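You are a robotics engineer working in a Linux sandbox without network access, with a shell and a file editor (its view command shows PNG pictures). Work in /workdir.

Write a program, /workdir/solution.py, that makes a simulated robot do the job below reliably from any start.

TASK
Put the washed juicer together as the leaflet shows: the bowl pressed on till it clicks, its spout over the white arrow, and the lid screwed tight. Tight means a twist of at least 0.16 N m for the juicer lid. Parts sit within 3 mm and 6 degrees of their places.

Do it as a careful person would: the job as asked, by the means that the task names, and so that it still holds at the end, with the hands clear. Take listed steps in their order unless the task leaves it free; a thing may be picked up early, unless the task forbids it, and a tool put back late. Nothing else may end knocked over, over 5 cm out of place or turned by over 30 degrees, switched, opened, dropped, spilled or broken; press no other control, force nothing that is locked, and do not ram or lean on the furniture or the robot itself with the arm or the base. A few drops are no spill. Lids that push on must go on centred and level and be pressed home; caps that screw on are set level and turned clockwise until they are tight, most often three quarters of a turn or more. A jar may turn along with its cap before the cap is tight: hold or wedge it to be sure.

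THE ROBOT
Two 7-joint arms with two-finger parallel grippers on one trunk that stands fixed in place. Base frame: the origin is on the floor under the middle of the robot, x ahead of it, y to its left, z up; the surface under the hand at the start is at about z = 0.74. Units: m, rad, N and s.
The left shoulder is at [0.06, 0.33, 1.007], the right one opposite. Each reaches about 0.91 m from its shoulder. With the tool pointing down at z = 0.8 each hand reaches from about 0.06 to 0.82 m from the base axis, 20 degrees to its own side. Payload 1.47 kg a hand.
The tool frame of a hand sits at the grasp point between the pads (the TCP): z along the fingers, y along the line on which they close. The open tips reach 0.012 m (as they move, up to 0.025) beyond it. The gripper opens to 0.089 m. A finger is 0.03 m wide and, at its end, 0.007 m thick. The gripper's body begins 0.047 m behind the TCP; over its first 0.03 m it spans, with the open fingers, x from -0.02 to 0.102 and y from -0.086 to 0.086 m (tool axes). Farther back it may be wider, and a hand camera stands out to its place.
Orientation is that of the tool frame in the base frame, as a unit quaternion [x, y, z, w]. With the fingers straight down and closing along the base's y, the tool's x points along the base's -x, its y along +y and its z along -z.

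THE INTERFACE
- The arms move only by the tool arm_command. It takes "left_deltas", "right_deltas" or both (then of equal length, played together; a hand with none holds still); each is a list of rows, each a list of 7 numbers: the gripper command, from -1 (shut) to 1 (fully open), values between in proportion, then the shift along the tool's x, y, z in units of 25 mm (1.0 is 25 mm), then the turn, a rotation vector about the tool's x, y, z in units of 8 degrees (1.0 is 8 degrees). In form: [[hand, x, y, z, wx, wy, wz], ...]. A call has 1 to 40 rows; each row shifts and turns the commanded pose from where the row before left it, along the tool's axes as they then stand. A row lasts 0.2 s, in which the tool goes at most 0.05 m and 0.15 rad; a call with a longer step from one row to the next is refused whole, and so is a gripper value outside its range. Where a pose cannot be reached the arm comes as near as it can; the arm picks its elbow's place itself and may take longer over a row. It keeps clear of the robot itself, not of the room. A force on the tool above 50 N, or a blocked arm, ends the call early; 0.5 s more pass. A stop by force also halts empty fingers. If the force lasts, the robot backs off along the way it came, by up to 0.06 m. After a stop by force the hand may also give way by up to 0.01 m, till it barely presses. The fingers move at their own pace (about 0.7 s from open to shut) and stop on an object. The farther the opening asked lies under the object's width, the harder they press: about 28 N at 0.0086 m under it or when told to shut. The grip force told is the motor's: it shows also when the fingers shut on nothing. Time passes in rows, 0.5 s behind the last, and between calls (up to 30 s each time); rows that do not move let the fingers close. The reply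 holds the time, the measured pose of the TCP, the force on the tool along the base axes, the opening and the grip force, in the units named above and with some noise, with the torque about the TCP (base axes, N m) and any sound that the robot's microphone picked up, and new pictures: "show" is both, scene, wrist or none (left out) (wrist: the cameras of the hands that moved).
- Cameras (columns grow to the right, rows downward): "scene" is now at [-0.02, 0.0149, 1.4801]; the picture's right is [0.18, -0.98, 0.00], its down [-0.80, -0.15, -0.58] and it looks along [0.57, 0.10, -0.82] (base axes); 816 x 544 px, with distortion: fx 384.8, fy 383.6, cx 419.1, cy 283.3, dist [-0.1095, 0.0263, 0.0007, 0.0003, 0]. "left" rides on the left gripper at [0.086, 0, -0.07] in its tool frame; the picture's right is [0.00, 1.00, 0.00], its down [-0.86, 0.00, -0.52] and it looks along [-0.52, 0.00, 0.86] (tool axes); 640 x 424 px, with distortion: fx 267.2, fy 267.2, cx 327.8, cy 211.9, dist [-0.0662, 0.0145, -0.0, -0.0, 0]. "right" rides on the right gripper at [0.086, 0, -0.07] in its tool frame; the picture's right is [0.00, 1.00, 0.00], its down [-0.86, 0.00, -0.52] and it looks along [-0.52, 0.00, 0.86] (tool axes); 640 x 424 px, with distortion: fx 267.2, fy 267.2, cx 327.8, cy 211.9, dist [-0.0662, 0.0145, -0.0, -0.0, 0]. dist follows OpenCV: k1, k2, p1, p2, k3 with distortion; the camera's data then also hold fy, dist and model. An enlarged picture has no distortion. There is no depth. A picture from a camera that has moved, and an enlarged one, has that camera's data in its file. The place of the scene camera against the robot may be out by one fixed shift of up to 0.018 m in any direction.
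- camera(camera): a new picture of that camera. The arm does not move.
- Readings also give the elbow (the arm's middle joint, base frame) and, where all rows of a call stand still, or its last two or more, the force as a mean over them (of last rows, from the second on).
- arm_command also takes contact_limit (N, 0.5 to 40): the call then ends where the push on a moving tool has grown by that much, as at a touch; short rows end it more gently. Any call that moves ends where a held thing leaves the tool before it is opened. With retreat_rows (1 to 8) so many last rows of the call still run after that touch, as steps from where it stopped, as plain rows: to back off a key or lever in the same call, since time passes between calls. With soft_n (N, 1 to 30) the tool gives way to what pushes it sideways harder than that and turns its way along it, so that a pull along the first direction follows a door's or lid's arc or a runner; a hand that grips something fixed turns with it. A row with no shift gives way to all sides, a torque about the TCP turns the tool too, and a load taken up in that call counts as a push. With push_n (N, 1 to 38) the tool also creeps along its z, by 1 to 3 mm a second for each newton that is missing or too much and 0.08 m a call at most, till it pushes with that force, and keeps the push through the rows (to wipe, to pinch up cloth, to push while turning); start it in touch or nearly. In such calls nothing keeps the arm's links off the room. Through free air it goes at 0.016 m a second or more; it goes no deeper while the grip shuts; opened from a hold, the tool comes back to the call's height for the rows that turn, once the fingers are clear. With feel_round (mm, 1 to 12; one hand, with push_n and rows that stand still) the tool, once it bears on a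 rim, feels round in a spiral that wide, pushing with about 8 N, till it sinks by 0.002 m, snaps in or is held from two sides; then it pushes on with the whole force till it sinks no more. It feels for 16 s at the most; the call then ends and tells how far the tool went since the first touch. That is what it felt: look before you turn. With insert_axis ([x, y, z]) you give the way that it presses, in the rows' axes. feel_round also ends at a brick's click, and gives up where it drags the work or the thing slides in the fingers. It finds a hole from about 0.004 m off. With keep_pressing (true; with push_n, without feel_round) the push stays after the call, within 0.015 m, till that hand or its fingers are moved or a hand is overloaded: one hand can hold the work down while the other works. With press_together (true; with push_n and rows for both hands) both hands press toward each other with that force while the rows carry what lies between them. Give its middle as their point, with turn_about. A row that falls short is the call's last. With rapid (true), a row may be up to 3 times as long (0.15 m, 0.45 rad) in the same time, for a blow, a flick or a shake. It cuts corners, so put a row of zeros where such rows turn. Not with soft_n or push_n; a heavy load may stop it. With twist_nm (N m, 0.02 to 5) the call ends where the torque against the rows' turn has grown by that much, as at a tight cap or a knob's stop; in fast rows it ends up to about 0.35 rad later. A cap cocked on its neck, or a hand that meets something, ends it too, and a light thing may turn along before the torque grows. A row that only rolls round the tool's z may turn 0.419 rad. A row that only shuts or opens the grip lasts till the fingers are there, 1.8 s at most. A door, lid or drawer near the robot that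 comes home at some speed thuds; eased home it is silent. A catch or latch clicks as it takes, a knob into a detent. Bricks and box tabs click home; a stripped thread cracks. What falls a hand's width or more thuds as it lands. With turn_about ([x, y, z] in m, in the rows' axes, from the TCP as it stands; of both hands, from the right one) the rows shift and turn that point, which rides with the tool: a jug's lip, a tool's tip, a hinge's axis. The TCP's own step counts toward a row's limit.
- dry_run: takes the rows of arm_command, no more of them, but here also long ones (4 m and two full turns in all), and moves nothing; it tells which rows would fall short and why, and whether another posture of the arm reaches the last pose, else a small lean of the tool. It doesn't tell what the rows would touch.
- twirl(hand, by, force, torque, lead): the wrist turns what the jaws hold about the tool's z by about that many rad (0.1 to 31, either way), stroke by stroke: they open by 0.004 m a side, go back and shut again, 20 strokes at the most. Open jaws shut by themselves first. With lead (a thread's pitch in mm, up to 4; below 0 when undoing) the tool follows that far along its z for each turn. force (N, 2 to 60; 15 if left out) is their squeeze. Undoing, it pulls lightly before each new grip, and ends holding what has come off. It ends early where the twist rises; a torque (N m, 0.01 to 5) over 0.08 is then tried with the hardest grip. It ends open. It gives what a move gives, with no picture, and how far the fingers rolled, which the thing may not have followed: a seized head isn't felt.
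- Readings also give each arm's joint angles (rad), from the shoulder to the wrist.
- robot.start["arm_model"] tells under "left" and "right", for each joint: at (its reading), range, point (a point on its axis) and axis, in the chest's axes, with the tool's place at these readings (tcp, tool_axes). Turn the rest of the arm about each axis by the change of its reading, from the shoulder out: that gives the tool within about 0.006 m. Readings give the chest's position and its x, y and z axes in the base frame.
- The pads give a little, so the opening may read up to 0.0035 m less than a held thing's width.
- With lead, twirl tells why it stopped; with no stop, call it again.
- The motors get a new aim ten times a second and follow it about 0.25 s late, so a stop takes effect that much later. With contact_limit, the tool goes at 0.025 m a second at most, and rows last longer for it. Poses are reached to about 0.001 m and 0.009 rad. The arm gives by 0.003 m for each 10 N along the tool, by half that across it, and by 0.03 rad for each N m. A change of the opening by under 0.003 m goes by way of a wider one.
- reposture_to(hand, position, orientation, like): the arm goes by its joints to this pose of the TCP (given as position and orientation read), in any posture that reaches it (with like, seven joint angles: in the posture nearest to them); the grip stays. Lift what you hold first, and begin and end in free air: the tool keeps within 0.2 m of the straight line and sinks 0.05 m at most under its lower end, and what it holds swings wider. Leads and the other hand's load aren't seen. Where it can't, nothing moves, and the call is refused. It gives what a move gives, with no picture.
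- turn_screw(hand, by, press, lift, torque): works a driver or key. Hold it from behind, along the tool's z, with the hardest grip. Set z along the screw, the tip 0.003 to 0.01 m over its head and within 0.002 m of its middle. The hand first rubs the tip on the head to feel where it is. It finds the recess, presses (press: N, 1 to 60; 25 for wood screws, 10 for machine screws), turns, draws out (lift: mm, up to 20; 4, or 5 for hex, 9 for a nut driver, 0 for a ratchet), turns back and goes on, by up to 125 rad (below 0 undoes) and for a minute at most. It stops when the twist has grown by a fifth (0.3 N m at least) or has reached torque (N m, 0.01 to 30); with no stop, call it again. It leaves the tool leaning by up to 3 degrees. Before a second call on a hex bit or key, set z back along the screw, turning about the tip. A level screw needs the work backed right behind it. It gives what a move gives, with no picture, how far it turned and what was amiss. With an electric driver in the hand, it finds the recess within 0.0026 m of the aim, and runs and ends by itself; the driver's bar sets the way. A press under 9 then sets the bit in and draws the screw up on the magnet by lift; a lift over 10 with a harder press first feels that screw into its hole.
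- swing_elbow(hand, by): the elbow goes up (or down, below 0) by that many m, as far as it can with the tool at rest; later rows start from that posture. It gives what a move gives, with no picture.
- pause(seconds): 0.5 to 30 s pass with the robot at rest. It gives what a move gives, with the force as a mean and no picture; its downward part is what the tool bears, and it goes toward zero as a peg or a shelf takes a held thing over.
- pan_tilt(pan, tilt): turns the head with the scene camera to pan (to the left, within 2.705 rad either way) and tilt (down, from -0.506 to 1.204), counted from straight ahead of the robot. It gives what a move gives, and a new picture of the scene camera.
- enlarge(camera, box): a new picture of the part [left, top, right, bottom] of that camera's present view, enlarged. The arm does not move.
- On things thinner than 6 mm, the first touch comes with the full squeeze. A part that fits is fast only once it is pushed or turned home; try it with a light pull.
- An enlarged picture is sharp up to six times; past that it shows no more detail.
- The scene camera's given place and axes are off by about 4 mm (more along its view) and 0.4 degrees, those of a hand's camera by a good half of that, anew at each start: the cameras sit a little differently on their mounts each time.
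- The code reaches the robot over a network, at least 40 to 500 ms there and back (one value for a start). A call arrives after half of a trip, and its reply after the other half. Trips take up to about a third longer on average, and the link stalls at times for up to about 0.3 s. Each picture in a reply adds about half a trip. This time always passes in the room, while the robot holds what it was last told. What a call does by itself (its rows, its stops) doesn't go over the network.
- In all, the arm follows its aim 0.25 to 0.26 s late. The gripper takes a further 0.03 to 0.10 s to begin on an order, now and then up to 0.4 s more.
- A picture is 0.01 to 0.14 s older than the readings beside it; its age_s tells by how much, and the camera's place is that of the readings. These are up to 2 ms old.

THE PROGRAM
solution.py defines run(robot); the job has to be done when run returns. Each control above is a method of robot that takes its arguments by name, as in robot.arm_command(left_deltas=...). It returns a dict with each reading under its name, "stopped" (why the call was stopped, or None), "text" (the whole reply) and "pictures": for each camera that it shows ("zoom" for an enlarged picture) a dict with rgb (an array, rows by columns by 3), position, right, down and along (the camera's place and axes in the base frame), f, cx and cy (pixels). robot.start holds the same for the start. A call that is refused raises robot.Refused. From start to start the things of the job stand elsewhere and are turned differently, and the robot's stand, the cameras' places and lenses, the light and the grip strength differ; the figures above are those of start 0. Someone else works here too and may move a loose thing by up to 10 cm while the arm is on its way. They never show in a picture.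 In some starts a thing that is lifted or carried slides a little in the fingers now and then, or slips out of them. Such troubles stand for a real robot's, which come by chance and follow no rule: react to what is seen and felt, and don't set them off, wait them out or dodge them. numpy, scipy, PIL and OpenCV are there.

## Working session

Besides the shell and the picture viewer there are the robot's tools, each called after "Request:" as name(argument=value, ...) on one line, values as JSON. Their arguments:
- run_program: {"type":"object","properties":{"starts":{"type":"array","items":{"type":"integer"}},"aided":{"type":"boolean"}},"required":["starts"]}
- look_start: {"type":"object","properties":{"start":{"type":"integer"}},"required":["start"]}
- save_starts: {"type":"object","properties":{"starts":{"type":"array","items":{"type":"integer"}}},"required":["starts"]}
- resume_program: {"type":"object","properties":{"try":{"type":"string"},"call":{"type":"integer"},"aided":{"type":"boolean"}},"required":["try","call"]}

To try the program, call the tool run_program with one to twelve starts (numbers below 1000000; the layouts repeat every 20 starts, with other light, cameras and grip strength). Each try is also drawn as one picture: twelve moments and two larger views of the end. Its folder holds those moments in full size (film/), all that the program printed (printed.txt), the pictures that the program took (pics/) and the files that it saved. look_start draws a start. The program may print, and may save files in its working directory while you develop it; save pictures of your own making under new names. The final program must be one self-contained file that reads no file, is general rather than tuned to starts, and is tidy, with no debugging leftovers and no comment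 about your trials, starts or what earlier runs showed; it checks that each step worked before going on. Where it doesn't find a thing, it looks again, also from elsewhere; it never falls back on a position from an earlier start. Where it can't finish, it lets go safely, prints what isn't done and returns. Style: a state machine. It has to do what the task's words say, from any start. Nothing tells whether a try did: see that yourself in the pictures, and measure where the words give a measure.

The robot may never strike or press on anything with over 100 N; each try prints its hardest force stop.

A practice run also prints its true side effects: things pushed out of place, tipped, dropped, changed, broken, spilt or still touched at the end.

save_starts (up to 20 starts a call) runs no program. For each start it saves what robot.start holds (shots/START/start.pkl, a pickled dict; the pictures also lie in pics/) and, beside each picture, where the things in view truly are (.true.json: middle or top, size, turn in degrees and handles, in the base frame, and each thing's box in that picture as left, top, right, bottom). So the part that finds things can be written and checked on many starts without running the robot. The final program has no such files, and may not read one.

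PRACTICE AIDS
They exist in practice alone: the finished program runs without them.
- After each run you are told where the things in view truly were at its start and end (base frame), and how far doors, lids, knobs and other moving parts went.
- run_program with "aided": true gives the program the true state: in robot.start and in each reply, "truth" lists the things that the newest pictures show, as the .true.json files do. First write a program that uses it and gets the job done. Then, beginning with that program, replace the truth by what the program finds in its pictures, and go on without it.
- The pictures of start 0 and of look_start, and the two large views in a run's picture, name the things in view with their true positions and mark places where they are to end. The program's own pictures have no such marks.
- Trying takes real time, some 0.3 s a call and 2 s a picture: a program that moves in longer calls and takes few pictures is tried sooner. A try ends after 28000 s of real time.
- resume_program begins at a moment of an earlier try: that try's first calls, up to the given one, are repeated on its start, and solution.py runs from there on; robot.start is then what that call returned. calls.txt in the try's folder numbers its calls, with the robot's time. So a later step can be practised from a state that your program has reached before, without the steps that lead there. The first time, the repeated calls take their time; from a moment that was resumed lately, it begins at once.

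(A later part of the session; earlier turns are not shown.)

View /workdir/runs/059_start195/film.png

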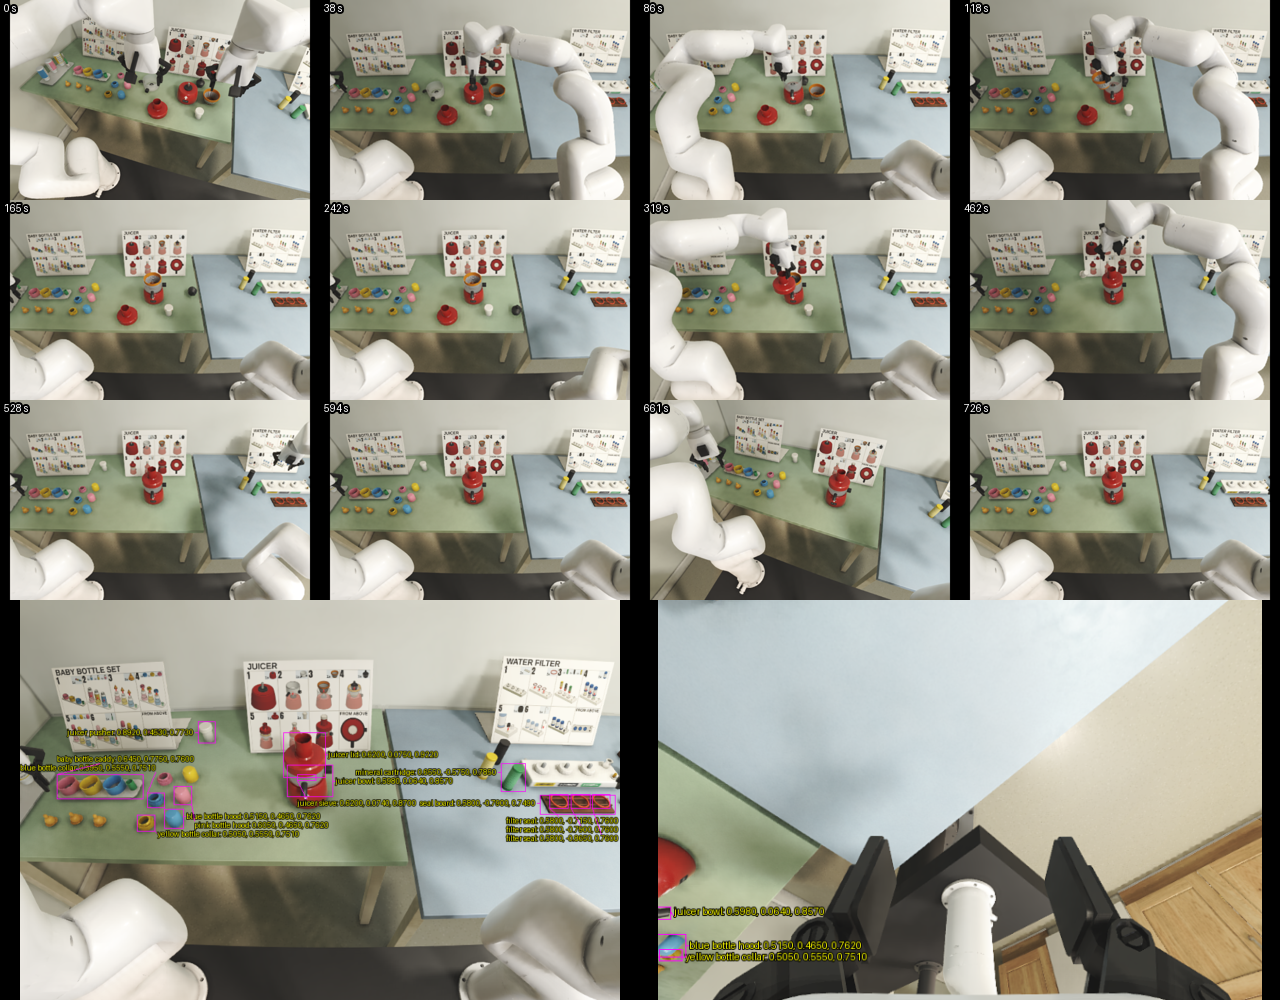

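```bash
cd /workdir && sed -n 420,860p solution.py
```

```text
def judged(view, shape, X, others=(), width=1):
    outline = Outline(view, shape, X, others)
    if not outline.usable:
        return Match(X)
    edges, colour = outline.agreement(np.zeros((1, 6)), np.zeros((1, 1)), width)
    trust = min(1, outline.share / 0.4)
    return Match(X, float(edges[0]) * trust, float(colour[0]) * trust)


def gripper_covers(T, width):
    """Convex corner sets that hold the fingers, their links and the palm of a hand at T."""
    def slab(z, x, inner, outer):
        return [(sx * x, y, z) for sx in (-1, 1) for y in (inner, outer)]
    half, tip = width / 2, tip_reach(width)
    finger = slab(tip, 0.014, half - 0.0005, half + 0.007) + slab(tip - 0.044, 0.016, half - 0.0005, half + 0.013)
    link = slab(tip - 0.042, 0.015, half + 0.002, half + 0.019) + slab(-0.062, 0.018, half / 2, 0.036 + 0.7 * half)
    palm = slab(-0.052, 0.028, -0.075, 0.075) + slab(-0.075, 0.045, -0.075, 0.075)
    return [place(T, np.array(c) * [1, side, 1]) for c in (finger, link) for side in (-1, 1)] + [place(T, palm)]


def tip_reach(width):
    """How far the finger tips lie beyond the TCP at this opening."""
    return float(np.interp(width, (0.02, 0.048, 0.07, 0.089), (0.025, 0.023, 0.018, 0.012)))


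# ---------------------------------------------------------------- finding things

PLAN_CELL = 4 * MM
PLAN = np.stack(np.meshgrid(np.arange(0.2, 1.1, PLAN_CELL), np.arange(-0.7, 0.7, PLAN_CELL), [TABLE],
                            indexing='ij'), -1)[:, :, 0]


def overhead(view, image, height=0.0):
    """The image as it falls on the plan of the table, or on a plane that high above it."""
    return lookup(np.float32(image), view.project(PLAN + height * UP))


def uncovered(view, things):
    """A mask of the pixels that show neither the hand nor one of the things."""
    free = view.open.copy()
    for shape, X in things:
        outline = cv2.convexHull(view.project(place(X, shape.cage)).astype(np.float32))
        cv2.fillConvexPoly(free, np.round(outline).astype(np.int32), 0)
    return free


def gap_to(centres, radii, things):
    gaps = [(shape.distance(place(inverse(X), centres)) - radii).min(-1) for shape, X in things]
    return np.min(gaps + [np.ones(centres.shape[:-2])], 0)


def blobs(view, shape, colour, others, area, count=7):
    """Places in the area where a patch of that colour and of the shape's size stands out."""
    seen = overhead(view, view.colours[colour] * uncovered(view, others), shape.height / 2)
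    size = shape.radius / PLAN_CELL
    strength = blurred(seen, 0.6 * size) - blurred(seen, 1.5 * size)
    peaks = (strength >= cv2.dilate(strength, np.ones((7, 7), np.uint8))) & (strength > 0.02) & area
    return PLAN[peaks][np.argsort(-strength[peaks])[:count]]


def best_of(matches):
    return max(matches, key=lambda match: match.score, default=Match(np.eye(4)))


def find_standing(view, shape, spots, others):
    twists = freedoms((12 * MM, 12 * MM, 2 * MM))
    return [fit(view, shape, shape.resting(spot), twists, others) for spot in spots]


def find_fallen(view, shape, spots, others):
    """Looks for a thing that lies at one of the spots, or leans there against one of the others."""
    def guesses(leans):
        return [shape.resting(spot, lean, toward) for spot in spots for lean in leans
                for toward in np.arange(0, 360, 360 if lean == math.pi else 30) * DEG]

    def best(guessed, twists, rounds, count):
        rough = sorted((fit(view, shape, X, twists(X), others, rounds, False) for X in guessed), key=lambda m: -m.score)
        return [follow_up(view, shape, match.X, others, 3 * MM) for match in rough[:count]]

    def propped(X, within):
        return gap_to(place(X, shape.cage), 0, others) < within and place(X, shape.cage)[:, 2].min() < TABLE + 0.012

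    lying = best(guesses(shape.rest_tilts()[1:]), lambda X: freedoms((10 * MM, 10 * MM, 0), (0, 0, 15 * DEG)), 2, 6)
    leaning = best([X for X in guesses((30 * DEG, 60 * DEG)) if propped(X, 0.015)],
                   lambda X: tumbling(X, 10 * MM, MM, 12 * DEG), 3, 4)
    return lying + [match for match in leaning if propped(match.X, 8 * MM)]


def find_on_top(view, shape, stack, seat):
    """Looks for a thing that has come to lie in or on the stack."""
    body, motor = stack[0]
    guesses = [pose(motor[:3, 3] + height * UP) for height in (seat, seat + 8 * MM, seat + 18 * MM)]
    for lean in (20, 45, 70, 95):
        for toward in np.arange(0, 360, 45) * DEG:
            X = shape.resting(motor[:3, 3], lean * DEG, toward)
            while body.distance(place(inverse(motor) @ X, shape.cage)).min() < MM or X[2, 3] < TABLE + seat:
                X = moved(X, 4 * MM * UP)
            guesses.append(X)
    rough = sorted((fit(view, shape, X, tumbling(X, 8 * MM, 6 * MM, 9 * DEG), stack, 3, False) for X in guesses),
                   key=lambda m: -m.score)
    return [follow_up(view, shape, X, stack, 3 * MM) for X in guesses[:3] + [m.X for m in rough[:5]]]


def tumbling(X, sideways, upward, lean):
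    return np.vstack([freedoms((sideways, sideways, upward)), freedoms(turns=(lean, lean, 0), axes=X[:3, :3])])


def follow_up(view, shape, X, others, doubt):
    """Fits a thing that should be within about that far of X."""
    if tilt(X) < 3 * DEG and X[2, 3] < TABLE + 8 * MM:
        X = pose([*X[:2, 3], TABLE], turn(righting(X)) @ X[:3, :3])
        return fit(view, shape, X, freedoms((doubt, doubt, 0.5 * MM)), others)
    return fit(view, shape, X, tumbling(X, doubt, 2 * MM, 4 * DEG), others)


def follow_in_hand(view, shape, X, T, by_wall, doubt=1.0):
    """Fits a thing that the hand at T holds. It can slide between the pads and turn about them; held by its wall,
    it can sag as well."""
    give, sag, gain = (1.2 * MM, 3 * DEG, 1.0) if by_wall else (0.4 * MM, 2 * DEG, 1.1)
    twists = doubt * freedoms((2 * MM, give, 2 * MM), (sag, 3 * DEG, 0), T[:3, :3])
    twists[:, :3] += np.cross(twists[:, 3:], place(X, shape.middle) - place(T, PAD * UP))
    before, after = judged(view, shape, X), fit(view, shape, X, twists)
    return after if after.edges > gain * before.edges else before


def on_motor(*corners):
    """Points on the motor's side, from (sideways, height) in mm."""
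    return np.array([np.interp(z, (30, 62, 78), (61.4, 58, 55.4)) * level(y / 58) + z * UP for y, z in corners]) * MM


def tube(*rings):
    """Points round a bent tube, from rings of (x, z, radius) in mm and the dip of its course in degrees."""
    circle = np.array([(0, math.cos(a), math.sin(a)) for a in np.arange(0, 360, 30) * DEG])
    return np.vstack([(x, 0, z) + r * circle @ turn([0, dip * DEG, 0]).T for x, z, r, dip in rings]) * MM


ARROW = [on_motor((0, 77), (-11, 61), (11, 61)), on_motor((-4, 61), (4, 61), (4, 50), (-4, 50))]
NOZZLES = [tube((52, 23.5, 8, 0), (77, 21.5, 8, 7), (91, 11, 8, 44)),
           np.array([(x, y, z) for x in (-9, 9) for y in (53.5, 75) for z in (18, 34.5)]) * MM]


def turn_to_marks(view, image, X, marks, angles, others=(), belief=1.0):
    """The turn of X about its axis that lays the convex marks on patches that stand out in the image,
    and the share of their outlines that is seen there. Belief weighs the angles beforehand."""
    scores, spins, free = np.zeros(len(angles)), np.array([rz(angle).T for angle in angles]), uncovered(view, others)
    for mark in marks:
        outlines = []
        for corners in view.project(place(X, mark @ spins)).astype(np.float32):
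            corners = cv2.convexHull(corners)[:, 0] @ [1, 1j]
            corners = np.r_[corners, corners[0]]
            along = np.r_[0, np.cumsum(abs(np.diff(corners)))]
            outlines.append(np.interp(np.arange(48) / 48 * along[-1], along, corners))
        outlines = np.array(outlines)
        uv = np.dstack([outlines.real, outlines.imag])
        out = 2 * unit(np.roll(uv, -1, 1) - np.roll(uv, 1, 1))[..., ::-1] * [1, -1]
        contrast = np.clip(lookup(image, uv - out) - lookup(image, uv + out), -0.5, 1)
        scores += (contrast * lookup(free, uv - out) * lookup(free, uv + out)).mean(1) / len(marks)
    best = np.argmax(scores * belief)
    offsets = wrap(angles - angles[best])
    weights = np.maximum(scores - 0.6 * scores[best], 0) * (abs(offsets) < 6 * DEG)
    return angles[best] + offsets @ weights / (weights.sum() + 1e-9), float(scores[best])


def arrow_turn(view, X):
    toward = azimuth(place(inverse(X), view.T[:3, 3]))
    return turn_to_marks(view, 1.5 * view.colours[WHITE], X, ARROW, toward + np.arange(-70, 70, 0.5) * DEG)


def spout_turn(view, X, others=(), doubt=math.inf):
    """How far the bowl's spout is turned from the x axis of X, where it should be within about that doubt."""
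    angles = np.arange(-180, 180) * DEG
    angles = angles[abs(angles) < 2 * doubt]
    return turn_to_marks(view, -4 * view.light, X, NOZZLES, angles, others, np.exp(-0.5 * (angles / doubt) ** 2))


def calibrate(views, X):
    """From one hand camera's views of the motor: its true mount, the motor's pose, and the worst view's score."""
    matches = [fit(view, MOTOR, X, freedoms((12 * MM, 12 * MM, 3 * MM)), rounds=4) for view in views]
    spread = np.array([2.5 * MM] * 3 + [0.003] * 3 + [0.05] * 2 + [0.2 * MM])
    guess = np.zeros(9)
    for width in (None, None, 2, 1.5, 1.5, 1.2):
        normal, right = np.diag(spread ** -2), -guess * spread ** -2
        correction, motor = pose(guess[:3], turn(guess[3:6])), moved(X, guess[6:])
        for view, match in zip(views, matches):
            view.T = view.given @ correction
            outline = Outline(view, MOTOR, motor)
            if width and outline.usable:
                A, b = outline.pull(np.eye(6) * MM, width)
                A, b = A / MM / 3, b / 3
            else:
                A = np.eye(3, 6) / (0.5 * MM)
                b = A[:, :3] @ (place(view.T @ inverse(view.given) @ match.X, MOTOR.middle) - outline.pivot)
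            shift, spin = A[:, :3], A[:, 3:] + np.cross(outline.pivot - view.T[:3, 3], A[:, :3])
            J = np.c_[-shift @ view.T[:3, :3], -spin @ view.T[:3, :3], shift]
            normal, right = normal + J.T @ J, right + J.T @ b
        guess = guess + np.linalg.solve(normal, right)
    return correction, motor, min(judged(view, MOTOR, motor).edges for view in views)


# ---------------------------------------------------------------- the arms

ROW_SHIFT, ROW_TURN = 25 * MM, 8 * DEG


class Trouble(Exception):
    """A step did not work as it should."""


class Arm:
    """One arm with its hand and camera: what it can reach, and the moves that the states ask of it."""

    REACH, ROLL = 0.6487, 2.7
    HOME = [-0.78, -0.2, 0.0, 2.0, 0.0, 1.36, 0.0]

    def __init__(self, robot, side, sounds):
        sign = 1 if side == 'left' else -1
        self.robot, self.side, self.sounds = robot, side, sounds
        self.shoulder = np.array([0.06, sign * 0.33, 1.007])
        self.rest = pose((0.36, sign * 0.62, 1.06), rz(math.pi + sign * 0.77) @ DOWN)
        self.command, self.holding, self.parked, self.correction = 1.0, None, False, None
        self.note(robot.start)
        self.mount = inverse(self.T) @ camera_pose(robot.start['pictures'][side])

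    def note(self, reply):
        self.T = pose(reply[f'{self.side}_position'], Rotation.from_quat(reply[f'{self.side}_orientation']).as_matrix())
        self.aim, self.width = self.T, reply[f'{self.side}_grip_width']
        self.force, self.torque = (np.array(reply[f'{self.side}_{name}']) for name in ('force', 'wrist_torque'))
        for line in reply['text'].splitlines():
            if line.startswith('heard'):
                self.sounds += re.findall('snap|pop', line)

    # The next four methods take one pose or an array of poses.

    def wrist(self, T):
        z = T[..., :3, 2]
        flange = T[..., :3, 3] - 0.247 * z
        inward = self.shoulder - flange
        return flange + 0.076 * unit(inward - (inward * z).sum(-1, keepdims=True) * z)

    def spare(self, T):
        """How much reach is left."""
        return self.REACH - np.linalg.norm(self.wrist(T) - self.shoulder, axis=-1)

    def bearing(self, T):
        out = T[..., :3, 3] - 0.247 * T[..., :3, 2] - self.shoulder
        return np.arctan2(out[..., 1], out[..., 0])

    def roll(self, T):
        """How far the last joint is turned from its middle."""
        return wrap(heading(T) - self.bearing(T) - math.pi)

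    def within_reach(self, T):
        for _ in range(20):
            if self.spare(T) > 5.5 * MM:
                break
            T = moved(T, (self.spare(T) - 6 * MM) * level(self.bearing(T)))
        return T

    def route(self, A, B, height):
        """Poses from A up to that height, across and down to B, turning the way round that the last joint allows."""
        height = max(height, min(A[2, 3], B[2, 3]))
        corners = [A, *(moved(T, max(0, height - T[2, 3]) * UP) for T in (A, B)), B]
        path = []
        for U, V in zip(corners, corners[1:]):
            shift, swing = V[:3, 3] - U[:3, 3], self.roll(V) + self.bearing(V) - self.roll(U) - self.bearing(U)
            first, last = (rz(-heading(T)) @ T[:3, :3] for T in (U, V))
            lean = turn_vector(last @ first.T)
            steps = math.ceil(max(np.linalg.norm(shift) / 0.03, (abs(swing) + np.linalg.norm(lean)) / 0.14) - 1e-6)
            path += [self.within_reach(pose(U[:3, 3] + t * shift, rz(heading(U) + t * swing) @ turn(t * lean) @ first))
                     for t in np.linspace(0, 1, steps + 1)[1:]]
        return path or [B]

    def rows_along(self, path, stride, swing):
        rows = []
        for A, B in zip([self.aim, *path], path):
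            step = inverse(A) @ B
            shift, spin = step[:3, 3], turn_vector(step[:3, :3])
            count = max(1, math.ceil(max(np.linalg.norm(shift) / stride, np.linalg.norm(spin) / swing)))
            shift, spin = shift / count, spin / count
            rows += [[*turn(-spin * i) @ shift / ROW_SHIFT, *spin / ROW_TURN] for i in range(count)]
        return rows

    def deltas(self, rows):
        return {f'{self.side}_deltas': [[self.command, *map(float, row)] for row in rows]}

    def can_follow(self, path):
        every = math.ceil(len(path) / 39)
        rows = self.rows_along(path[::-every][::-1], math.inf, math.inf)
        try:
            return 'fall short' not in self.robot.dry_run(**self.deltas(rows))['text']
        except self.robot.Refused:
            return False

    def play(self, rows, **options):
        """Plays the rows. Returns whether the touch or twist asked for in the options ended them."""
        self.parked = False
        for first in range(0, len(rows), 40):
            reply = self.robot.arm_command(**self.deltas(rows[first:first + 40]), **options)
            self.note(reply)
            stopped = reply['stopped'] or ''
            if self.holding and ('left the tool' in stopped or self.width < 0.4 * self.holding):
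                self.holding = None
                raise Trouble('the part slipped out of the fingers')
            if stopped and 'asked' not in stopped and 'feel_round' not in options:
                raise Trouble(stopped)
            if stopped:
                return True
        return False

    def travel(self, path, stride, swing, **options):
        """Plays the path. Rows count from the commanded pose, round which the measured one scatters."""
        stopped = self.play(self.rows_along(path, stride, swing), **options)
        if not stopped and apart(self.T, path[-1]) < 2.5 * MM:
            self.aim = moved(self.T, 0.7 * (path[-1] - self.T)[:3, 3])
        return stopped

    def follow(self, path, stride=0.045):
        self.travel(path, stride, 0.145)
        if apart(self.T, path[-1]) > 0.02 or self.T[:3, 0] @ path[-1][:3, 0] < math.cos(8 * DEG):
            raise Trouble('the arm fell short')

    def feel(self, T, force, **options):
        """Goes slowly to the pose; returns whether something touched was in the way."""
        return self.travel([T], 4 * MM, 0.04, contact_limit=force, **options)

    def twist(self, angle, step, about, still=0, **options):
        """Turns about the vertical through that point. A soft tool finds a centre close by on its own."""
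        axis, count = self.T[2, :3], max(1, math.ceil(abs(angle) / step))
        centre = place(inverse(self.T), [*about[:2], self.T[2, 3]])
        if 'soft_n' not in options or np.linalg.norm(centre) > 3 * MM:
            options['turn_about'] = centre.tolist()
        if 'push_n' in options:
            options['insert_axis'] = (-axis).tolist()
        return self.play([[0, 0, 0, *axis * angle / count / ROW_TURN]] * count + [[0] * 6] * still, **options)

    def press(self, force, rows, **options):
        self.play([[0] * 6] * rows, push_n=force, insert_axis=(-self.T[2, :3]).tolist(), **options)

    def room_to_turn(self, sign, about, roll):
        """How far it can turn that way about the vertical through the point, the last joint staying within roll."""
        for angle in np.arange(0, 2 * math.pi, 2 * DEG):
            T = turned(self.T, sign * (angle + 2 * DEG) * UP, about)
            if self.spare(T) < 3 * MM or sign * self.roll(T) > roll:
                return angle
        return 0.0

    def set_opening(self, width):
        """The fingers go to this opening during the next rows."""
        self.command = float(np.clip(width / 0.0445 - 1, -1, 1))

    def move_fingers(self, width, **options):
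        self.holding = None
        self.set_opening(width)
        self.play([[0] * 6] * (3 if options else 1), **options)

    def park(self):
        if self.parked:
            return
        if self.T[2, 3] < 1.0 or self.T[0, 3] > 0.45 or tilt(self.T) < 175 * DEG:
            self.travel(self.route(self.T, self.rest, self.rest[2, 3]), 0.045, 0.145)
        self.note(self.robot.reposture_to(hand=self.side, position=self.rest[:3, 3].tolist(), like=self.HOME,
                                          orientation=Rotation.from_matrix(self.rest[:3, :3]).as_quat().tolist()))
        self.parked = True

    def look(self):
        picture = self.robot.camera(camera=self.side)['pictures'][self.side]
        self.T = camera_pose(picture) @ inverse(self.mount)
        correction = np.eye(4) if self.correction is None else self.correction
        return View(picture, correction, gripper_covers(self.T, self.width))

    def spheres(self, T, width):
        """Centres and radii of spheres that hold the hand and the forearm, for an array of poses."""
        half, tip = width / 2, tip_reach(width)
        hand = [(0.086, 0, -0.07, 0.028), (0.06, 0, -0.105, 0.018), (0, 0, -0.15, 0.045), (0, 0, -0.19, 0.05),
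                (0, 0, -0.24, 0.055)]
        for s in (-1, 1):
            hand += [(0, s * y, z, r) for y, z, r in (
                (0.025, -0.075, 0.03), (0.015, -0.11, 0.04), (0.05 + half / 2, -0.07, 0.016),
                (half + 0.026, -0.045, 0.018), (half + 0.014, -0.02, 0.017))]
            hand += [(x, s * (half + out), z, r) for x in (-0.01, 0.01)
                     for out, z, r in ((0.004, tip - 0.005, 0.005), (0.007, tip - 0.022, 0.008))]
        hand, wrist = np.array(hand), self.wrist(T)[..., None, :]
        forearm = wrist + np.arange(0, 0.4, 0.12)[:, None] * (self.shoulder + 0.1 * UP - wrist)
        return np.concatenate([place(T, hand[:, :3]), forearm], -2), np.r_[hand[:, 3], [0.06] * forearm.shape[-2]]


# ---------------------------------------------------------------- the parts, and plans to move them

@dataclass(frozen=True)
class Grip:
    """A way to hold a part: across its axis, or by its wall at that radius. The tips reach down to lowest."""
    lowest: float
    width: float
    opening: float
    leans: tuple
    radius: float = 0.0

    def poses(self):
        """Each lean of the tool against the part's axis, with the tool's pose in the part's frame."""
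        for lean in sorted({sign * degrees * DEG for degrees in self.leans for sign in (-1, 1)}):
            R = turn([0, lean, 0]) @ DOWN
            height = self.lowest + 9 * MM * max(math.cos(lean), 0) + 15 * MM * abs(math.sin(lean))
            for y in sorted({-self.radius, self.radius}):
                yield lean, pose(np.array([0, y, height]) - PAD * R[:, 2], R)


@dataclass(eq=False)
class Part:
    name: str
    shape: Shape
    colour: str
    edges: float                # the share of its outline that a clear picture shows
    tint: float                 # the least share of its surface that shows its colour
    seat: float = 0.0           # its foot's height over the table once it is in place
    slack: float = 0.0          # how much higher it may stand before it is pressed or turned home
    steepest: float = 0.0       # the largest lean of the tool with which it can be put in
    rocks: float = 0.0          # the tilt from which it safely rocks back upright
    grips: tuple = ()           # the first one serves to put it in
    X: np.ndarray = None
    tried: tuple = ()           # the tool's poses in the grasps tried so far
    missed_at: tuple = ()       # places where it seemed to be, but a hand did not get it

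    def shown(self, match, share=0.6):
        return match.edges > share * self.edges and match.colour > 0.15


def juicer_parts():
    """The loose parts in the leaflet's order."""
    steep = (45, 60, 75, 90)
    return [
        Part('bowl', BOWL, CLEAR, 0.35, 0.25, BOWL_SEAT, 8 * MM, 20 * DEG, 30 * DEG,
             (Grip(0.043, 0.005, 0.034, (0, 10, 20), 0.051), Grip(0.049, 0.005, 0.034, (30, *steep), 0.051))),
        Part('sieve', SIEVE, ORANGE, 0.55, 0.45, 0.099, 3 * MM, 15 * DEG, 20 * DEG,
             (Grip(0.053, 0.007, 0.03, (0, 8, 15), 0.046), Grip(0.05, 0.007, 0.03, (25, 35, 45, 55, 70), 0.046),
              Grip(0.0, 0.068, 0.089, (105, 120, 135, 150)))),
        Part('auger', AUGER, BLACK, 0.4, 0.55, 0.1045, 24 * MM, 30 * DEG, 15 * DEG,
             (Grip(0.049, 0.016, 0.045, (0, 10, 20, 30, *steep)), Grip(0.016, 0.054, 0.08, (60, 75, 90, 105)))),
        Part('lid', LID, RED, 0.55, 0.45, 0.14, 8.5 * MM, 20 * DEG, 30 * DEG,
             (Grip(0.046, 0.045, 0.072, (0, 7, 14, 20, 30, *steep)),)),
        Part('pusher', PUSHER, WHITE, 0.5, 0.45, 0.1745, 8 * MM, 30 * DEG, 8 * DEG,
             (Grip(0.051, 0.048, 0.074, (0, 10, 20, 30, *steep)), Grip(0.015, 0.036, 0.07, (90, 105, 120, 135, 150))))]
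```

```bash
cd /workdir && sed -n 860,1270p solution.py
```

```text
             (Grip(0.051, 0.048, 0.074, (0, 10, 20, 30, *steep)), Grip(0.015, 0.036, 0.07, (90, 105, 120, 135, 150))))]


@dataclass
class Plan:
    cost: float
    arm: Arm
    grip: Grip
    grasp: np.ndarray           # the tool's pose in the part's frame
    goal: np.ndarray            # the part's pose at the end
    seating: bool


FINGERTIPS = Grip(0.012, 0.0, 0.0, (0, 15, 30, 45))
SPINS = np.array([pose(R=rz(angle)) for angle in np.arange(0, 360, 15) * DEG])
NOZZLE = Shape(([(0, 0), (12, 0), (12, 42), (0, 42)], 'kkk-'))
NOZZLE_POSES = [pose((0.052, 0, 0.019), turn([0, 90 * DEG, 0])), pose((0, 0.036, 0.026), turn([-90 * DEG, 0, 0]))]


class Table:
    """What a view from the head shows of the table: the leaflet that stands on it, clutter, and free places."""

    def __init__(self, view, motor, things, earlier):
        def cleaned(cells):
            return cv2.morphologyEx(np.uint8(cells), cv2.MORPH_OPEN, np.ones((3, 3), np.uint8)) > 0

        def distance_from(cells):
            return cv2.distanceTransform(np.uint8(~cells), cv2.DIST_L2, 5) * PLAN_CELL

        x, light = PLAN[..., 0], overhead(view, view.light)
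        green, shown = overhead(view, view.table) > 0.5, overhead(view, view.open) > 0.5
        bare = cleaned(green & (light > -0.7))
        hidden = distance_from(shown & (overhead(view, uncovered(view, things)) < 0.5)) < 0.01
        aside = abs(PLAN[0, :, 1] - motor[1, 3])
        foot = float(np.percentile((x * bare).max(0)[aside < 0.12], 60)) - 6 * MM
        self.leaflet = max(foot, earlier.leaflet if earlier else motor[0, 3] + 2 * MOTOR.radius)
        if earlier:
            self.edge, self.front = earlier.edge, earlier.front
        else:
            self.front = min(X[0, 3] for _, X in things)
            brightening = np.median((np.roll(light, -2, 0) - light)[:, aside < 0.25], axis=1)
            self.edge = float(x[np.argmax(brightening * (x[:, 0] < self.front)), 0])
        self.clutter = distance_from(cleaned((distance_from(~shown) > 0.01) & ~hidden & ~green & (x > self.front)))
        self.free = distance_from(~(bare | hidden) | (x > self.leaflet)) * (x > self.front)

    def gap(self, centres, radii, things):
        """The least distance of the spheres from the things and from the leaflet, which leans back."""
        x, z = centres[..., 0], centres[..., 2] - TABLE
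        gap = np.maximum(0.93 * (self.leaflet + 0.4 * z - x), z - 0.27)
        return np.minimum((gap - radii).min(-1), gap_to(centres, radii, things))

    def clutter_gap(self, centres, radii):
        cells = np.round((centres - PLAN[0, 0])[..., :2] / PLAN_CELL).astype(int)
        cells = np.clip(cells, 0, np.array(PLAN.shape[:2]) - 1)
        above = np.maximum(centres[..., 2] - TABLE - 0.045, 0)
        return (np.hypot(self.clutter[cells[..., 0], cells[..., 1]], above) - radii).min(-1)

    def places(self, radius, near, things):
        """Well spread places for a thing of that radius that are clear of the others, the nearest first."""
        chosen, free = [], PLAN[self.free > radius + 0.012]
        free = free[gap_to(free[:, None] + np.outer([0.01, 0.04], UP), radius, things) > 0.02]
        for spot in free[np.argsort(np.linalg.norm(free - near, axis=1))]:
            if len(chosen) < 14 and all(np.linalg.norm(spot - other) > 0.05 for other in chosen):
                chosen.append(spot)
        return chosen


def backed(T, back, up=0.0):
    """The poses drawn back along the tool and raised."""
    T = T.copy()
    T[..., :3, 3] += up * UP - back * T[..., :3, 2]
    return T


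class Planner:
    """Chooses the hand and the grasp for one part, and where to take it."""

    def __init__(self, table, part, things, stack):
        self.table, self.part, self.things, self.stack = table, part, things, stack
        self.motor, self.load = stack[0][1][:3, 3], np.vstack([part.shape.cage] + NOZZLES * (part.shape is BOWL))
        self.top = max(place(X, shape.cage)[:, 2].max() for shape, X in things + stack)

    def strain(self, arm, T, width, rise, keep_off, close_by):
        """What speaks against each of the poses T: infinite where the hand can't go there and rise from there."""
        centres, radii = arm.spheres(T, width)
        spare, roll = np.minimum(arm.spare(T), arm.spare(backed(T, 0, rise))), abs(arm.roll(T))
        gap, lean = self.table.gap(centres, radii, keep_off), np.arccos(np.clip(-T[..., 2, 2], -1, 1))
        inward = (T[..., :2, 2] * unit(arm.shoulder[:2] - T[..., :2, 3])).sum(-1).clip(0)
        lowest, clutter = (centres[..., 2] - radii).min(-1), self.table.clutter_gap(centres, radii)
        possible = ((spare > 6 * MM) & (roll < arm.ROLL) & (lean < 1.4) & (abs(T[..., 2, 1]) < 0.35)
                    & (gap > 3 * MM) & (gap_to(centres, radii, close_by) > MM) & (lowest > TABLE + 1.5 * MM))
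        cost = (30 * (0.04 - spare).clip(0) + 60 * (0.03 - gap).clip(0) + 40 * (0.015 - clutter).clip(0)
                + 0.1 * roll + (roll - 2.2).clip(0) + 0.7 * lean + lean ** 4 + 3 * inward ** 2)
        return np.where(possible, cost, np.inf)

    def picks(self, arms):
        """For each hand and grip: the grasps all round the part, and their costs."""
        part, own = self.part, [(self.part.shape, self.part.X)]
        spins = pose(R=rz(azimuth(part.X[2, :3]))) @ SPINS
        aloft = place(part.X, part.shape.cage)[:, 2].min() > TABLE + 0.04
        keep_off, close_by = (self.things, own + self.stack) if aloft else (self.things + self.stack, own)
        for arm in arms:
            for grip in part.grips:
                for lean, G in grip.poses():
                    T = part.X @ spins @ G
                    cost = np.maximum(self.strain(arm, T, grip.opening, 0.03, keep_off, close_by),
                                      self.strain(arm, backed(T, 0.035), grip.opening, 0, keep_off, close_by))
                    for other in part.tried:
                        cost += 3 * ((T[:, :3, 2] @ other[:3, 2] > 0.9) & (T[:, :3, 0] @ other[:3, 0] > 0.9)
                                     & (np.linalg.norm(T[:, :3, 3] - other[:3, 3], axis=1) < 0.03))
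                    if np.isfinite(cost).any():
                        yield arm, grip, lean, G, spins, cost

    def to_seat(self, arms, seat):
        rise = self.stack[0][0].height - self.part.seat + 0.015
        for arm, grip, lean, G, spins, pick in self.picks(arms):
            if grip is self.part.grips[0] and abs(lean) < self.part.steepest + DEG:
                put = self.strain(arm, seat @ spins @ G, grip.width + 0.014, rise, self.things, [])
                i, j = [np.argmin(pick + put)] * 2 if self.part.shape is BOWL else (np.argmin(pick), np.argmin(put))
                across = max(0, np.sign(arm.shoulder[1]) * (self.motor[1] - self.part.X[1, 3]))
                cost = pick[i] + put[j] + 4 * across + 10 * abs(lean) * (self.part.shape is LID)
                yield Plan(cost, arm, grip, spins[i] @ G, seat @ spins[j] @ inverse(spins[i]), True)

    def to_table(self, arms):
        spots = self.spots()
        for arm, grip, _, G, spins, pick in self.picks(arms):
            for plan in self.set_downs(arm, grip, spins[np.argmin(pick)] @ G, spots):
                plan.cost += pick.min()
                yield plan

    def shoves(self, arms):
        """Ways to push the part with shut fingers to a freer place, which shift nothing else."""
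        part, things, own = self.part, self.things + self.stack, [(self.part.shape, self.part.X)]
        load, middle = place(part.X, self.load), place(part.X, part.shape.middle)
        for spot in self.spots() if load[:, 2].min() < TABLE + 0.02 else ():
            way = (spot - middle) * [1, 1, 0]
            touches = [(gap_to(load[:, None] + t * way, 0, things) < 4 * MM).sum() for t in np.linspace(0, 1, 8)]
            if not 0.04 < np.linalg.norm(way) < 0.14 or max(touches) > touches[0]:
                continue
            behind = middle + (((load - middle) @ unit(way)).min() - 0.02) * unit(way)
            first = np.concatenate([pose([*behind[:2], TABLE]) @ SPINS @ G for _, G in FINGERTIPS.poses()])
            stages = ((backed(first, 0.035), own), (first, own), (pose(way / 2) @ first, []), (pose(way) @ first, []))
            for arm in arms:
                costs = np.max([self.strain(arm, T, 0, 0.03, things, close_by) for T, close_by in stages], 0)
                costs += 2 * abs(first[:, :3, 0] @ unit(way)) + 20 * max(0.05 - arm.spare(pose(spot, DOWN)), 0)
                grasp = inverse(part.X) @ first[np.argmin(costs)]
                yield Plan(costs.min(), arm, FINGERTIPS, grasp, moved(part.X, way), False)

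    def spots(self):
        radius = self.part.shape.radius + 0.035 * (self.part.shape is BOWL)
        return self.table.places(radius, self.part.X[:3, 3], self.things + self.stack)

    def set_downs(self, arm, grip, grasp, spots):
        """Ways to leave the held part on the table: upright if that can be, else ready to be stood up next."""
        shape, square = self.part.shape, pose(R=rz(-heading(grasp)))
        sign = 1 if (square @ grasp)[0, 2] > 0 else -1
        tilts = [(0, 0), (self.part.rocks, 1.5)]
        tilts += [(t, 10 + 3 * t) for t in shape.rest_tilts()[1:] if t < tilt(self.part.X) + 10 * DEG]
        handy = np.array([self.motor[0] - 0.2, (self.motor[1] + arm.shoulder[1]) / 2])
        for angle, cost in tilts if spots else ():
            at = np.array([pose(spot * [1, 1, 0]) for spot in spots])[:, None]
            goals = (at @ SPINS @ shape.resting(np.zeros(3), sign * angle) @ square).reshape(-1, 4, 4)
            xy = goals[:, :2, 3]
            points_away = (goals[:, :2, 2] * unit(xy - arm.shoulder[:2])).sum(1) * (angle > self.part.rocks)
            costs = (self.strain(arm, goals @ grasp, grip.opening, 0.04, self.things + self.stack, []) + 2 * points_away
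                     + 4 * np.linalg.norm(xy - handy, axis=1) + 2 * np.linalg.norm(xy - self.part.X[:2, 3], axis=1))
            yield Plan(cost + costs.min(), arm, grip, grasp, goals[np.argmin(costs)], False)

    def free_path(self, arm, A, B, width):
        """A way for the empty hand that keeps off everything, or None."""
        things = self.things + self.stack + [(self.part.shape, self.part.X)] * (self.part.X is not None)
        ends = self.table.gap(*arm.spheres(np.array([A, B]), width), things).min()
        for height in (TABLE + 0.15, self.top + 0.06, self.top + 0.1):
            path = arm.route(A, B, height)
            if self.table.gap(*arm.spheres(np.array(path), width), things).min() > min(0.02, ends - 3 * MM):
                return path
        return None

    def laden_gap(self, arm, path, grasp, width):
        """How far the hand and the part that it holds keep from everything along the path."""
        poses, things = np.array(path), self.things + self.stack
        hand, load = arm.spheres(poses, width), (place(poses @ inverse(grasp), self.load), 0)
        return min(np.minimum(self.table.gap(*body, things), self.table.clutter_gap(*body) + 0.005).min()
                   for body in (hand, load))

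    def carry_path(self, arm, A, B, grasp, width):
        """The lowest way for the hand with the part, or None. Under an overhang it first draws aside."""
        load = place(inverse(grasp), self.load)
        hang = max((T[2, 3] - place(T, load)[:, 2].min()) for T in (A, B))
        path = arm.route(A, B, TABLE + 0.05 + hang)
        if self.laden_gap(arm, path, grasp, width) > 0.02:
            return path
        away = unit((place(A, load).mean(0) - self.motor) * [1, 1, 0])
        enough = min(5 * MM, self.laden_gap(arm, [A, B], grasp, width) - 3 * MM)
        for first in (A, moved(A, 0.01 * UP + 0.045 * away)):
            for clear in (0.015, 0.04):
                path = [first] + arm.route(first, B, self.top + clear + hang)
                if self.laden_gap(arm, path, grasp, width) > enough:
                    return path
        return None

    def inward_path(self, arm, grasp, width):
        """A low way to the juicer's side, if there is one, so that nothing is raised near the edge or other things."""
        def exposure(spot):
            return np.linalg.norm(spot) - 2 * min(spot[0], 0)

        middle, start = place(arm.T @ inverse(grasp), self.part.shape.middle), backed(arm.T, 0, 0.012)
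        if middle[2] > TABLE + 0.07:
            return []
        out, enough = (middle - self.motor) * [1, 1, 0], min(0.02, self.laden_gap(arm, [start], grasp, width) - 2 * MM)
        azimuths = [azimuth(out)] + [side * a * DEG for side in (-1, 1) for a in (90, 105, 120, 135)]
        ends = [radius * level(a) for radius in (0.14, 0.16, 0.18, 0.2) for a in azimuths]
        for end in sorted(ends, key=lambda end: np.linalg.norm(end - out) + 1.5 * exposure(end)):
            swing = wrap(azimuth(end) - azimuth(out))
            if exposure(end) > exposure(out) - 0.04 or abs(swing) > 110 * DEG:
                continue
            arc = [moved(start, np.linalg.norm(end) * level(azimuth(out) + t * swing) - out)
                   for t in np.linspace(0, 1, 9)]
            lead = arm.route(arm.T, arc[0], start[2, 3])
            rise = [backed(arc[-1], 0, up) for up in np.arange(0, self.top - TABLE + 0.02, 0.03)]
            if (arm.spare(np.array(rise)).min() > 0.01 and abs(arm.roll(arc[-1])) < arm.ROLL
                    and self.laden_gap(arm, lead, grasp, width) > enough
                    and self.laden_gap(arm, arc + rise, grasp, width) > 0.015):
                return lead + arc[2::2]
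        return []

    def workable(self, plan):
        """Whether the ways to the part and on to its goal are free, and the arm can follow them."""
        arm, pick, put = plan.arm, self.part.X @ plan.grasp, plan.goal @ plan.grasp
        there = self.free_path(arm, arm.T, hover(arm, pick), plan.grip.opening)
        onward = [put]
        if plan.grip is not FINGERTIPS:
            onward = self.carry_path(arm, pick, self.above_goal(plan), plan.grasp, plan.grip.width)
        return bool(there and onward) and arm.can_follow(there + [backed(pick, 0.04), pick] + onward + [put])

    def above_goal(self, plan):
        rise = self.stack[0][0].height - self.part.seat + 0.015 if plan.seating else 0.03
        return backed(plan.goal @ plan.grasp, 0, rise)


def hover(arm, pick):
    return arm.within_reach(backed(pick, 0.04, 0.06))


def cheapest(plans, count):
    return sorted((plan for plan in plans if math.isfinite(plan.cost)), key=lambda plan: plan.cost)[:count]


# ---------------------------------------------------------------- the state machine

class Assembly:
    """Each state is a method that returns the next state; any Trouble leads to recover."""

    HEAD_TILT = 0.9
    WORKSPACE = np.array([(x, y, TABLE + z) for x in (0.33, 0.9) for y in (-0.4, 0.45) for z in (0, 0.06)])
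    MAX_ROUNDS = 10
    TIGHT = 0.28

    def __init__(self, robot):
        self.robot = robot
        self.sounds = []
        self.arms = [Arm(robot, side, self.sounds) for side in ('left', 'right')]
        self.todo = juicer_parts()
        self.base = Part('motor', MOTOR, RED, 0.55, 0.25)
        self.nozzles, self.faults = [], []
        self.head_shift = np.zeros(3)
        self.table = self.plan = self.scene = None
        self.surveys = []
        self.arrow_known = False
        self.rounds = self.misses = self.lid_turn = 0

    def run(self):
        state = self.survey
        while state:
            try:
                state = state()
            except (Trouble, self.robot.Refused, cv2.error, np.linalg.LinAlgError) as trouble:
                print(f'{state.__name__}: {trouble}')
                self.rounds += 1
                state = self.report if self.rounds > self.MAX_ROUNDS + 4 else self.recover

    # ------------------------------------------------------------ what is known

    @property
    def part(self):
        return self.todo[0]

    @property
    def axis(self):
        return self.base.X[:3, 3]

    @property
    def bowl_caught(self):
        """The bowl's catch snaps as it takes, and pops as it lets go."""
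        return self.sounds[-1:] == ['snap']

    def stack(self):
        return [(self.base.shape, self.base.X)] + [(NOZZLE, self.base.X @ X) for X in self.nozzles]

    def things(self, without=None):
        parts = [(p.shape, p.X) for p in self.todo if p is not without and p.X is not None]
        return parts if without is self.base else self.stack() + parts

    def loose(self):
        """The parts whose turn is still to come."""
        return [(p.shape, p.X) for p in self.todo[1:] if p.X is not None]

    def planner(self):
        return Planner(self.table, self.part, self.loose(), self.stack())

    def height_over_seat(self):
        return (self.arm.T @ inverse(self.plan.grasp))[2, 3] - TABLE - self.part.seat

    def use(self, arm):
        for other in self.arms:
            if other is not arm:
                other.park()
        self.arm = arm

    # ------------------------------------------------------------ looking

    def turn_head(self, pan):
        self.scene = View(self.robot.pan_tilt(pan=pan, tilt=self.HEAD_TILT)['pictures']['scene'])
        self.scene.T = moved(self.scene.T, self.head_shift)
        return self.scene

    def enlarged(self, points):
        uv = np.clip(self.scene.project(points), 0, self.scene.size)
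        box = [int(edge) for edge in (*uv.min(0), *uv.max(0))]
        view = View(self.robot.enlarge(camera='scene', box=box)['pictures']['zoom'])
        view.T = moved(view.T, self.head_shift)
        return view

    def possible(self, part, spots, within):
        """Whether the part may be at these spots: on the table, near enough to where it was, and not ruled out."""
        def distance(spot):
            return np.linalg.norm(spots[..., :2] - spot[:2], axis=-1)

        near, far = (self.table.edge, self.table.leaflet) if self.table else self.WORKSPACE[[0, -1], 0]
        area = (spots[..., 0] > near) & (spots[..., 0] < far)
        if part.X is not None:
            area &= distance(part.X[:3, 3]) < within
        return area & (sum(distance(spot) < 0.04 for spot in part.missed_at) < 2)

    def credible(self, part, match, within):
        """Whether a find at a new place is the part. One on the stack must have appeared since the first survey."""
        middle = place(match.X, part.shape.middle)
        if match.colour < part.tint or not self.possible(part, middle, within):
            return False
        if part is self.base or np.linalg.norm((middle - self.axis)[:2]) > MOTOR.radius + 0.012:
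            return True
        first, last = (judged(self.surveys[i], part.shape, match.X, self.things(part), 2.5) for i in (0, -1))
        return middle[2] > TABLE + BOWL_SEAT and last.score > first.score + 0.1

    def locate(self, view, part, doubt, fallen=False, within=math.inf):
        """Finds the part in the view, first where it was, then standing elsewhere, then, if asked, fallen over."""
        others, shape = self.things(part), part.shape
        matches = [] if part.X is None else [follow_up(view, shape, part.X, others, doubt)]
        if not part.shown(best_of(matches), 0.8):
            spots = blobs(view, shape, part.colour, others, self.possible(part, PLAN, within))
            matches += [m for m in find_standing(view, shape, spots, others) if self.credible(part, m, within)]
            if fallen and not part.shown(best_of(matches), 0.9):
                tumbled = find_fallen(view, shape, spots[:4], others)
                if len(self.surveys) > 1 and self.possible(part, self.axis, within):
                    tumbled += find_on_top(view, shape, self.stack(), part.seat)
                matches += [m for m in tumbled if part.shown(m, 0.75) and self.credible(part, m, within)]
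        for match in sorted(filter(part.shown, matches), key=lambda match: -match.score):
            X = match.X if part.X is None else swung_onto(part.X, match.X)
            stayed = part.X is not None and displacement(shape, part.X, X) < 5 * MM
            angle, seen = 0.0, 1.0
            if shape is BOWL:
                angle, seen = spout_turn(view, X, self.loose(), 30 * DEG if stayed else math.inf)
            if seen > 0.3 or stayed:
                part.X = X @ pose(R=rz(angle * (seen > 0.3)))
                return True
        return False

    def watch(self, doubt):
        """Looks at the part from the hand till it is seen at rest. Returns how far it is from where it was."""
        part, first, unseen = self.part, self.part.X, 0
        for _ in range(6):
            before = part.X
            if not self.locate(self.arm.look(), part, doubt, fallen=tilt(first) > 10 * DEG, within=0.15):
                unseen += 1
                if unseen == 2:
                    break
            elif displacement(part.shape, before, part.X) < 1.5 * doubt:
                return displacement(part.shape, first, part.X)
        if unseen == 2:
            part.missed_at += (place(part.X, part.shape.middle),)
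        raise Trouble(f'the {part.name} is not where it was')

    def look_in_hand(self):
        """Measures anew how the part sits in the fingers."""
        part, arm = self.part, self.arm
        view = arm.look()
        X, by_wall = arm.T @ inverse(self.plan.grasp), self.plan.grip.radius > 0
        match = follow_in_hand(view, part.shape, X, arm.T, by_wall)
        if not part.shown(match, 0.85) or displacement(part.shape, X, match.X) > 4 * MM:
            wide = follow_in_hand(view, part.shape, X, arm.T, by_wall, 3)
            match = best_of(follow_in_hand(view, part.shape, Y, arm.T, by_wall) for Y in (match.X, wide.X))
        if not part.shown(match, 0.55):
            raise Trouble(f'the {part.name} has shifted in the fingers')
        X = match.X
        if part.shape is BOWL and self.plan.seating:
            angle, seen = spout_turn(view, X, self.loose(), 12 * DEG)
            X = X @ pose(R=rz(angle * (seen > 0.25)))
        self.plan.grasp = inverse(X) @ arm.T
        return view, X
```

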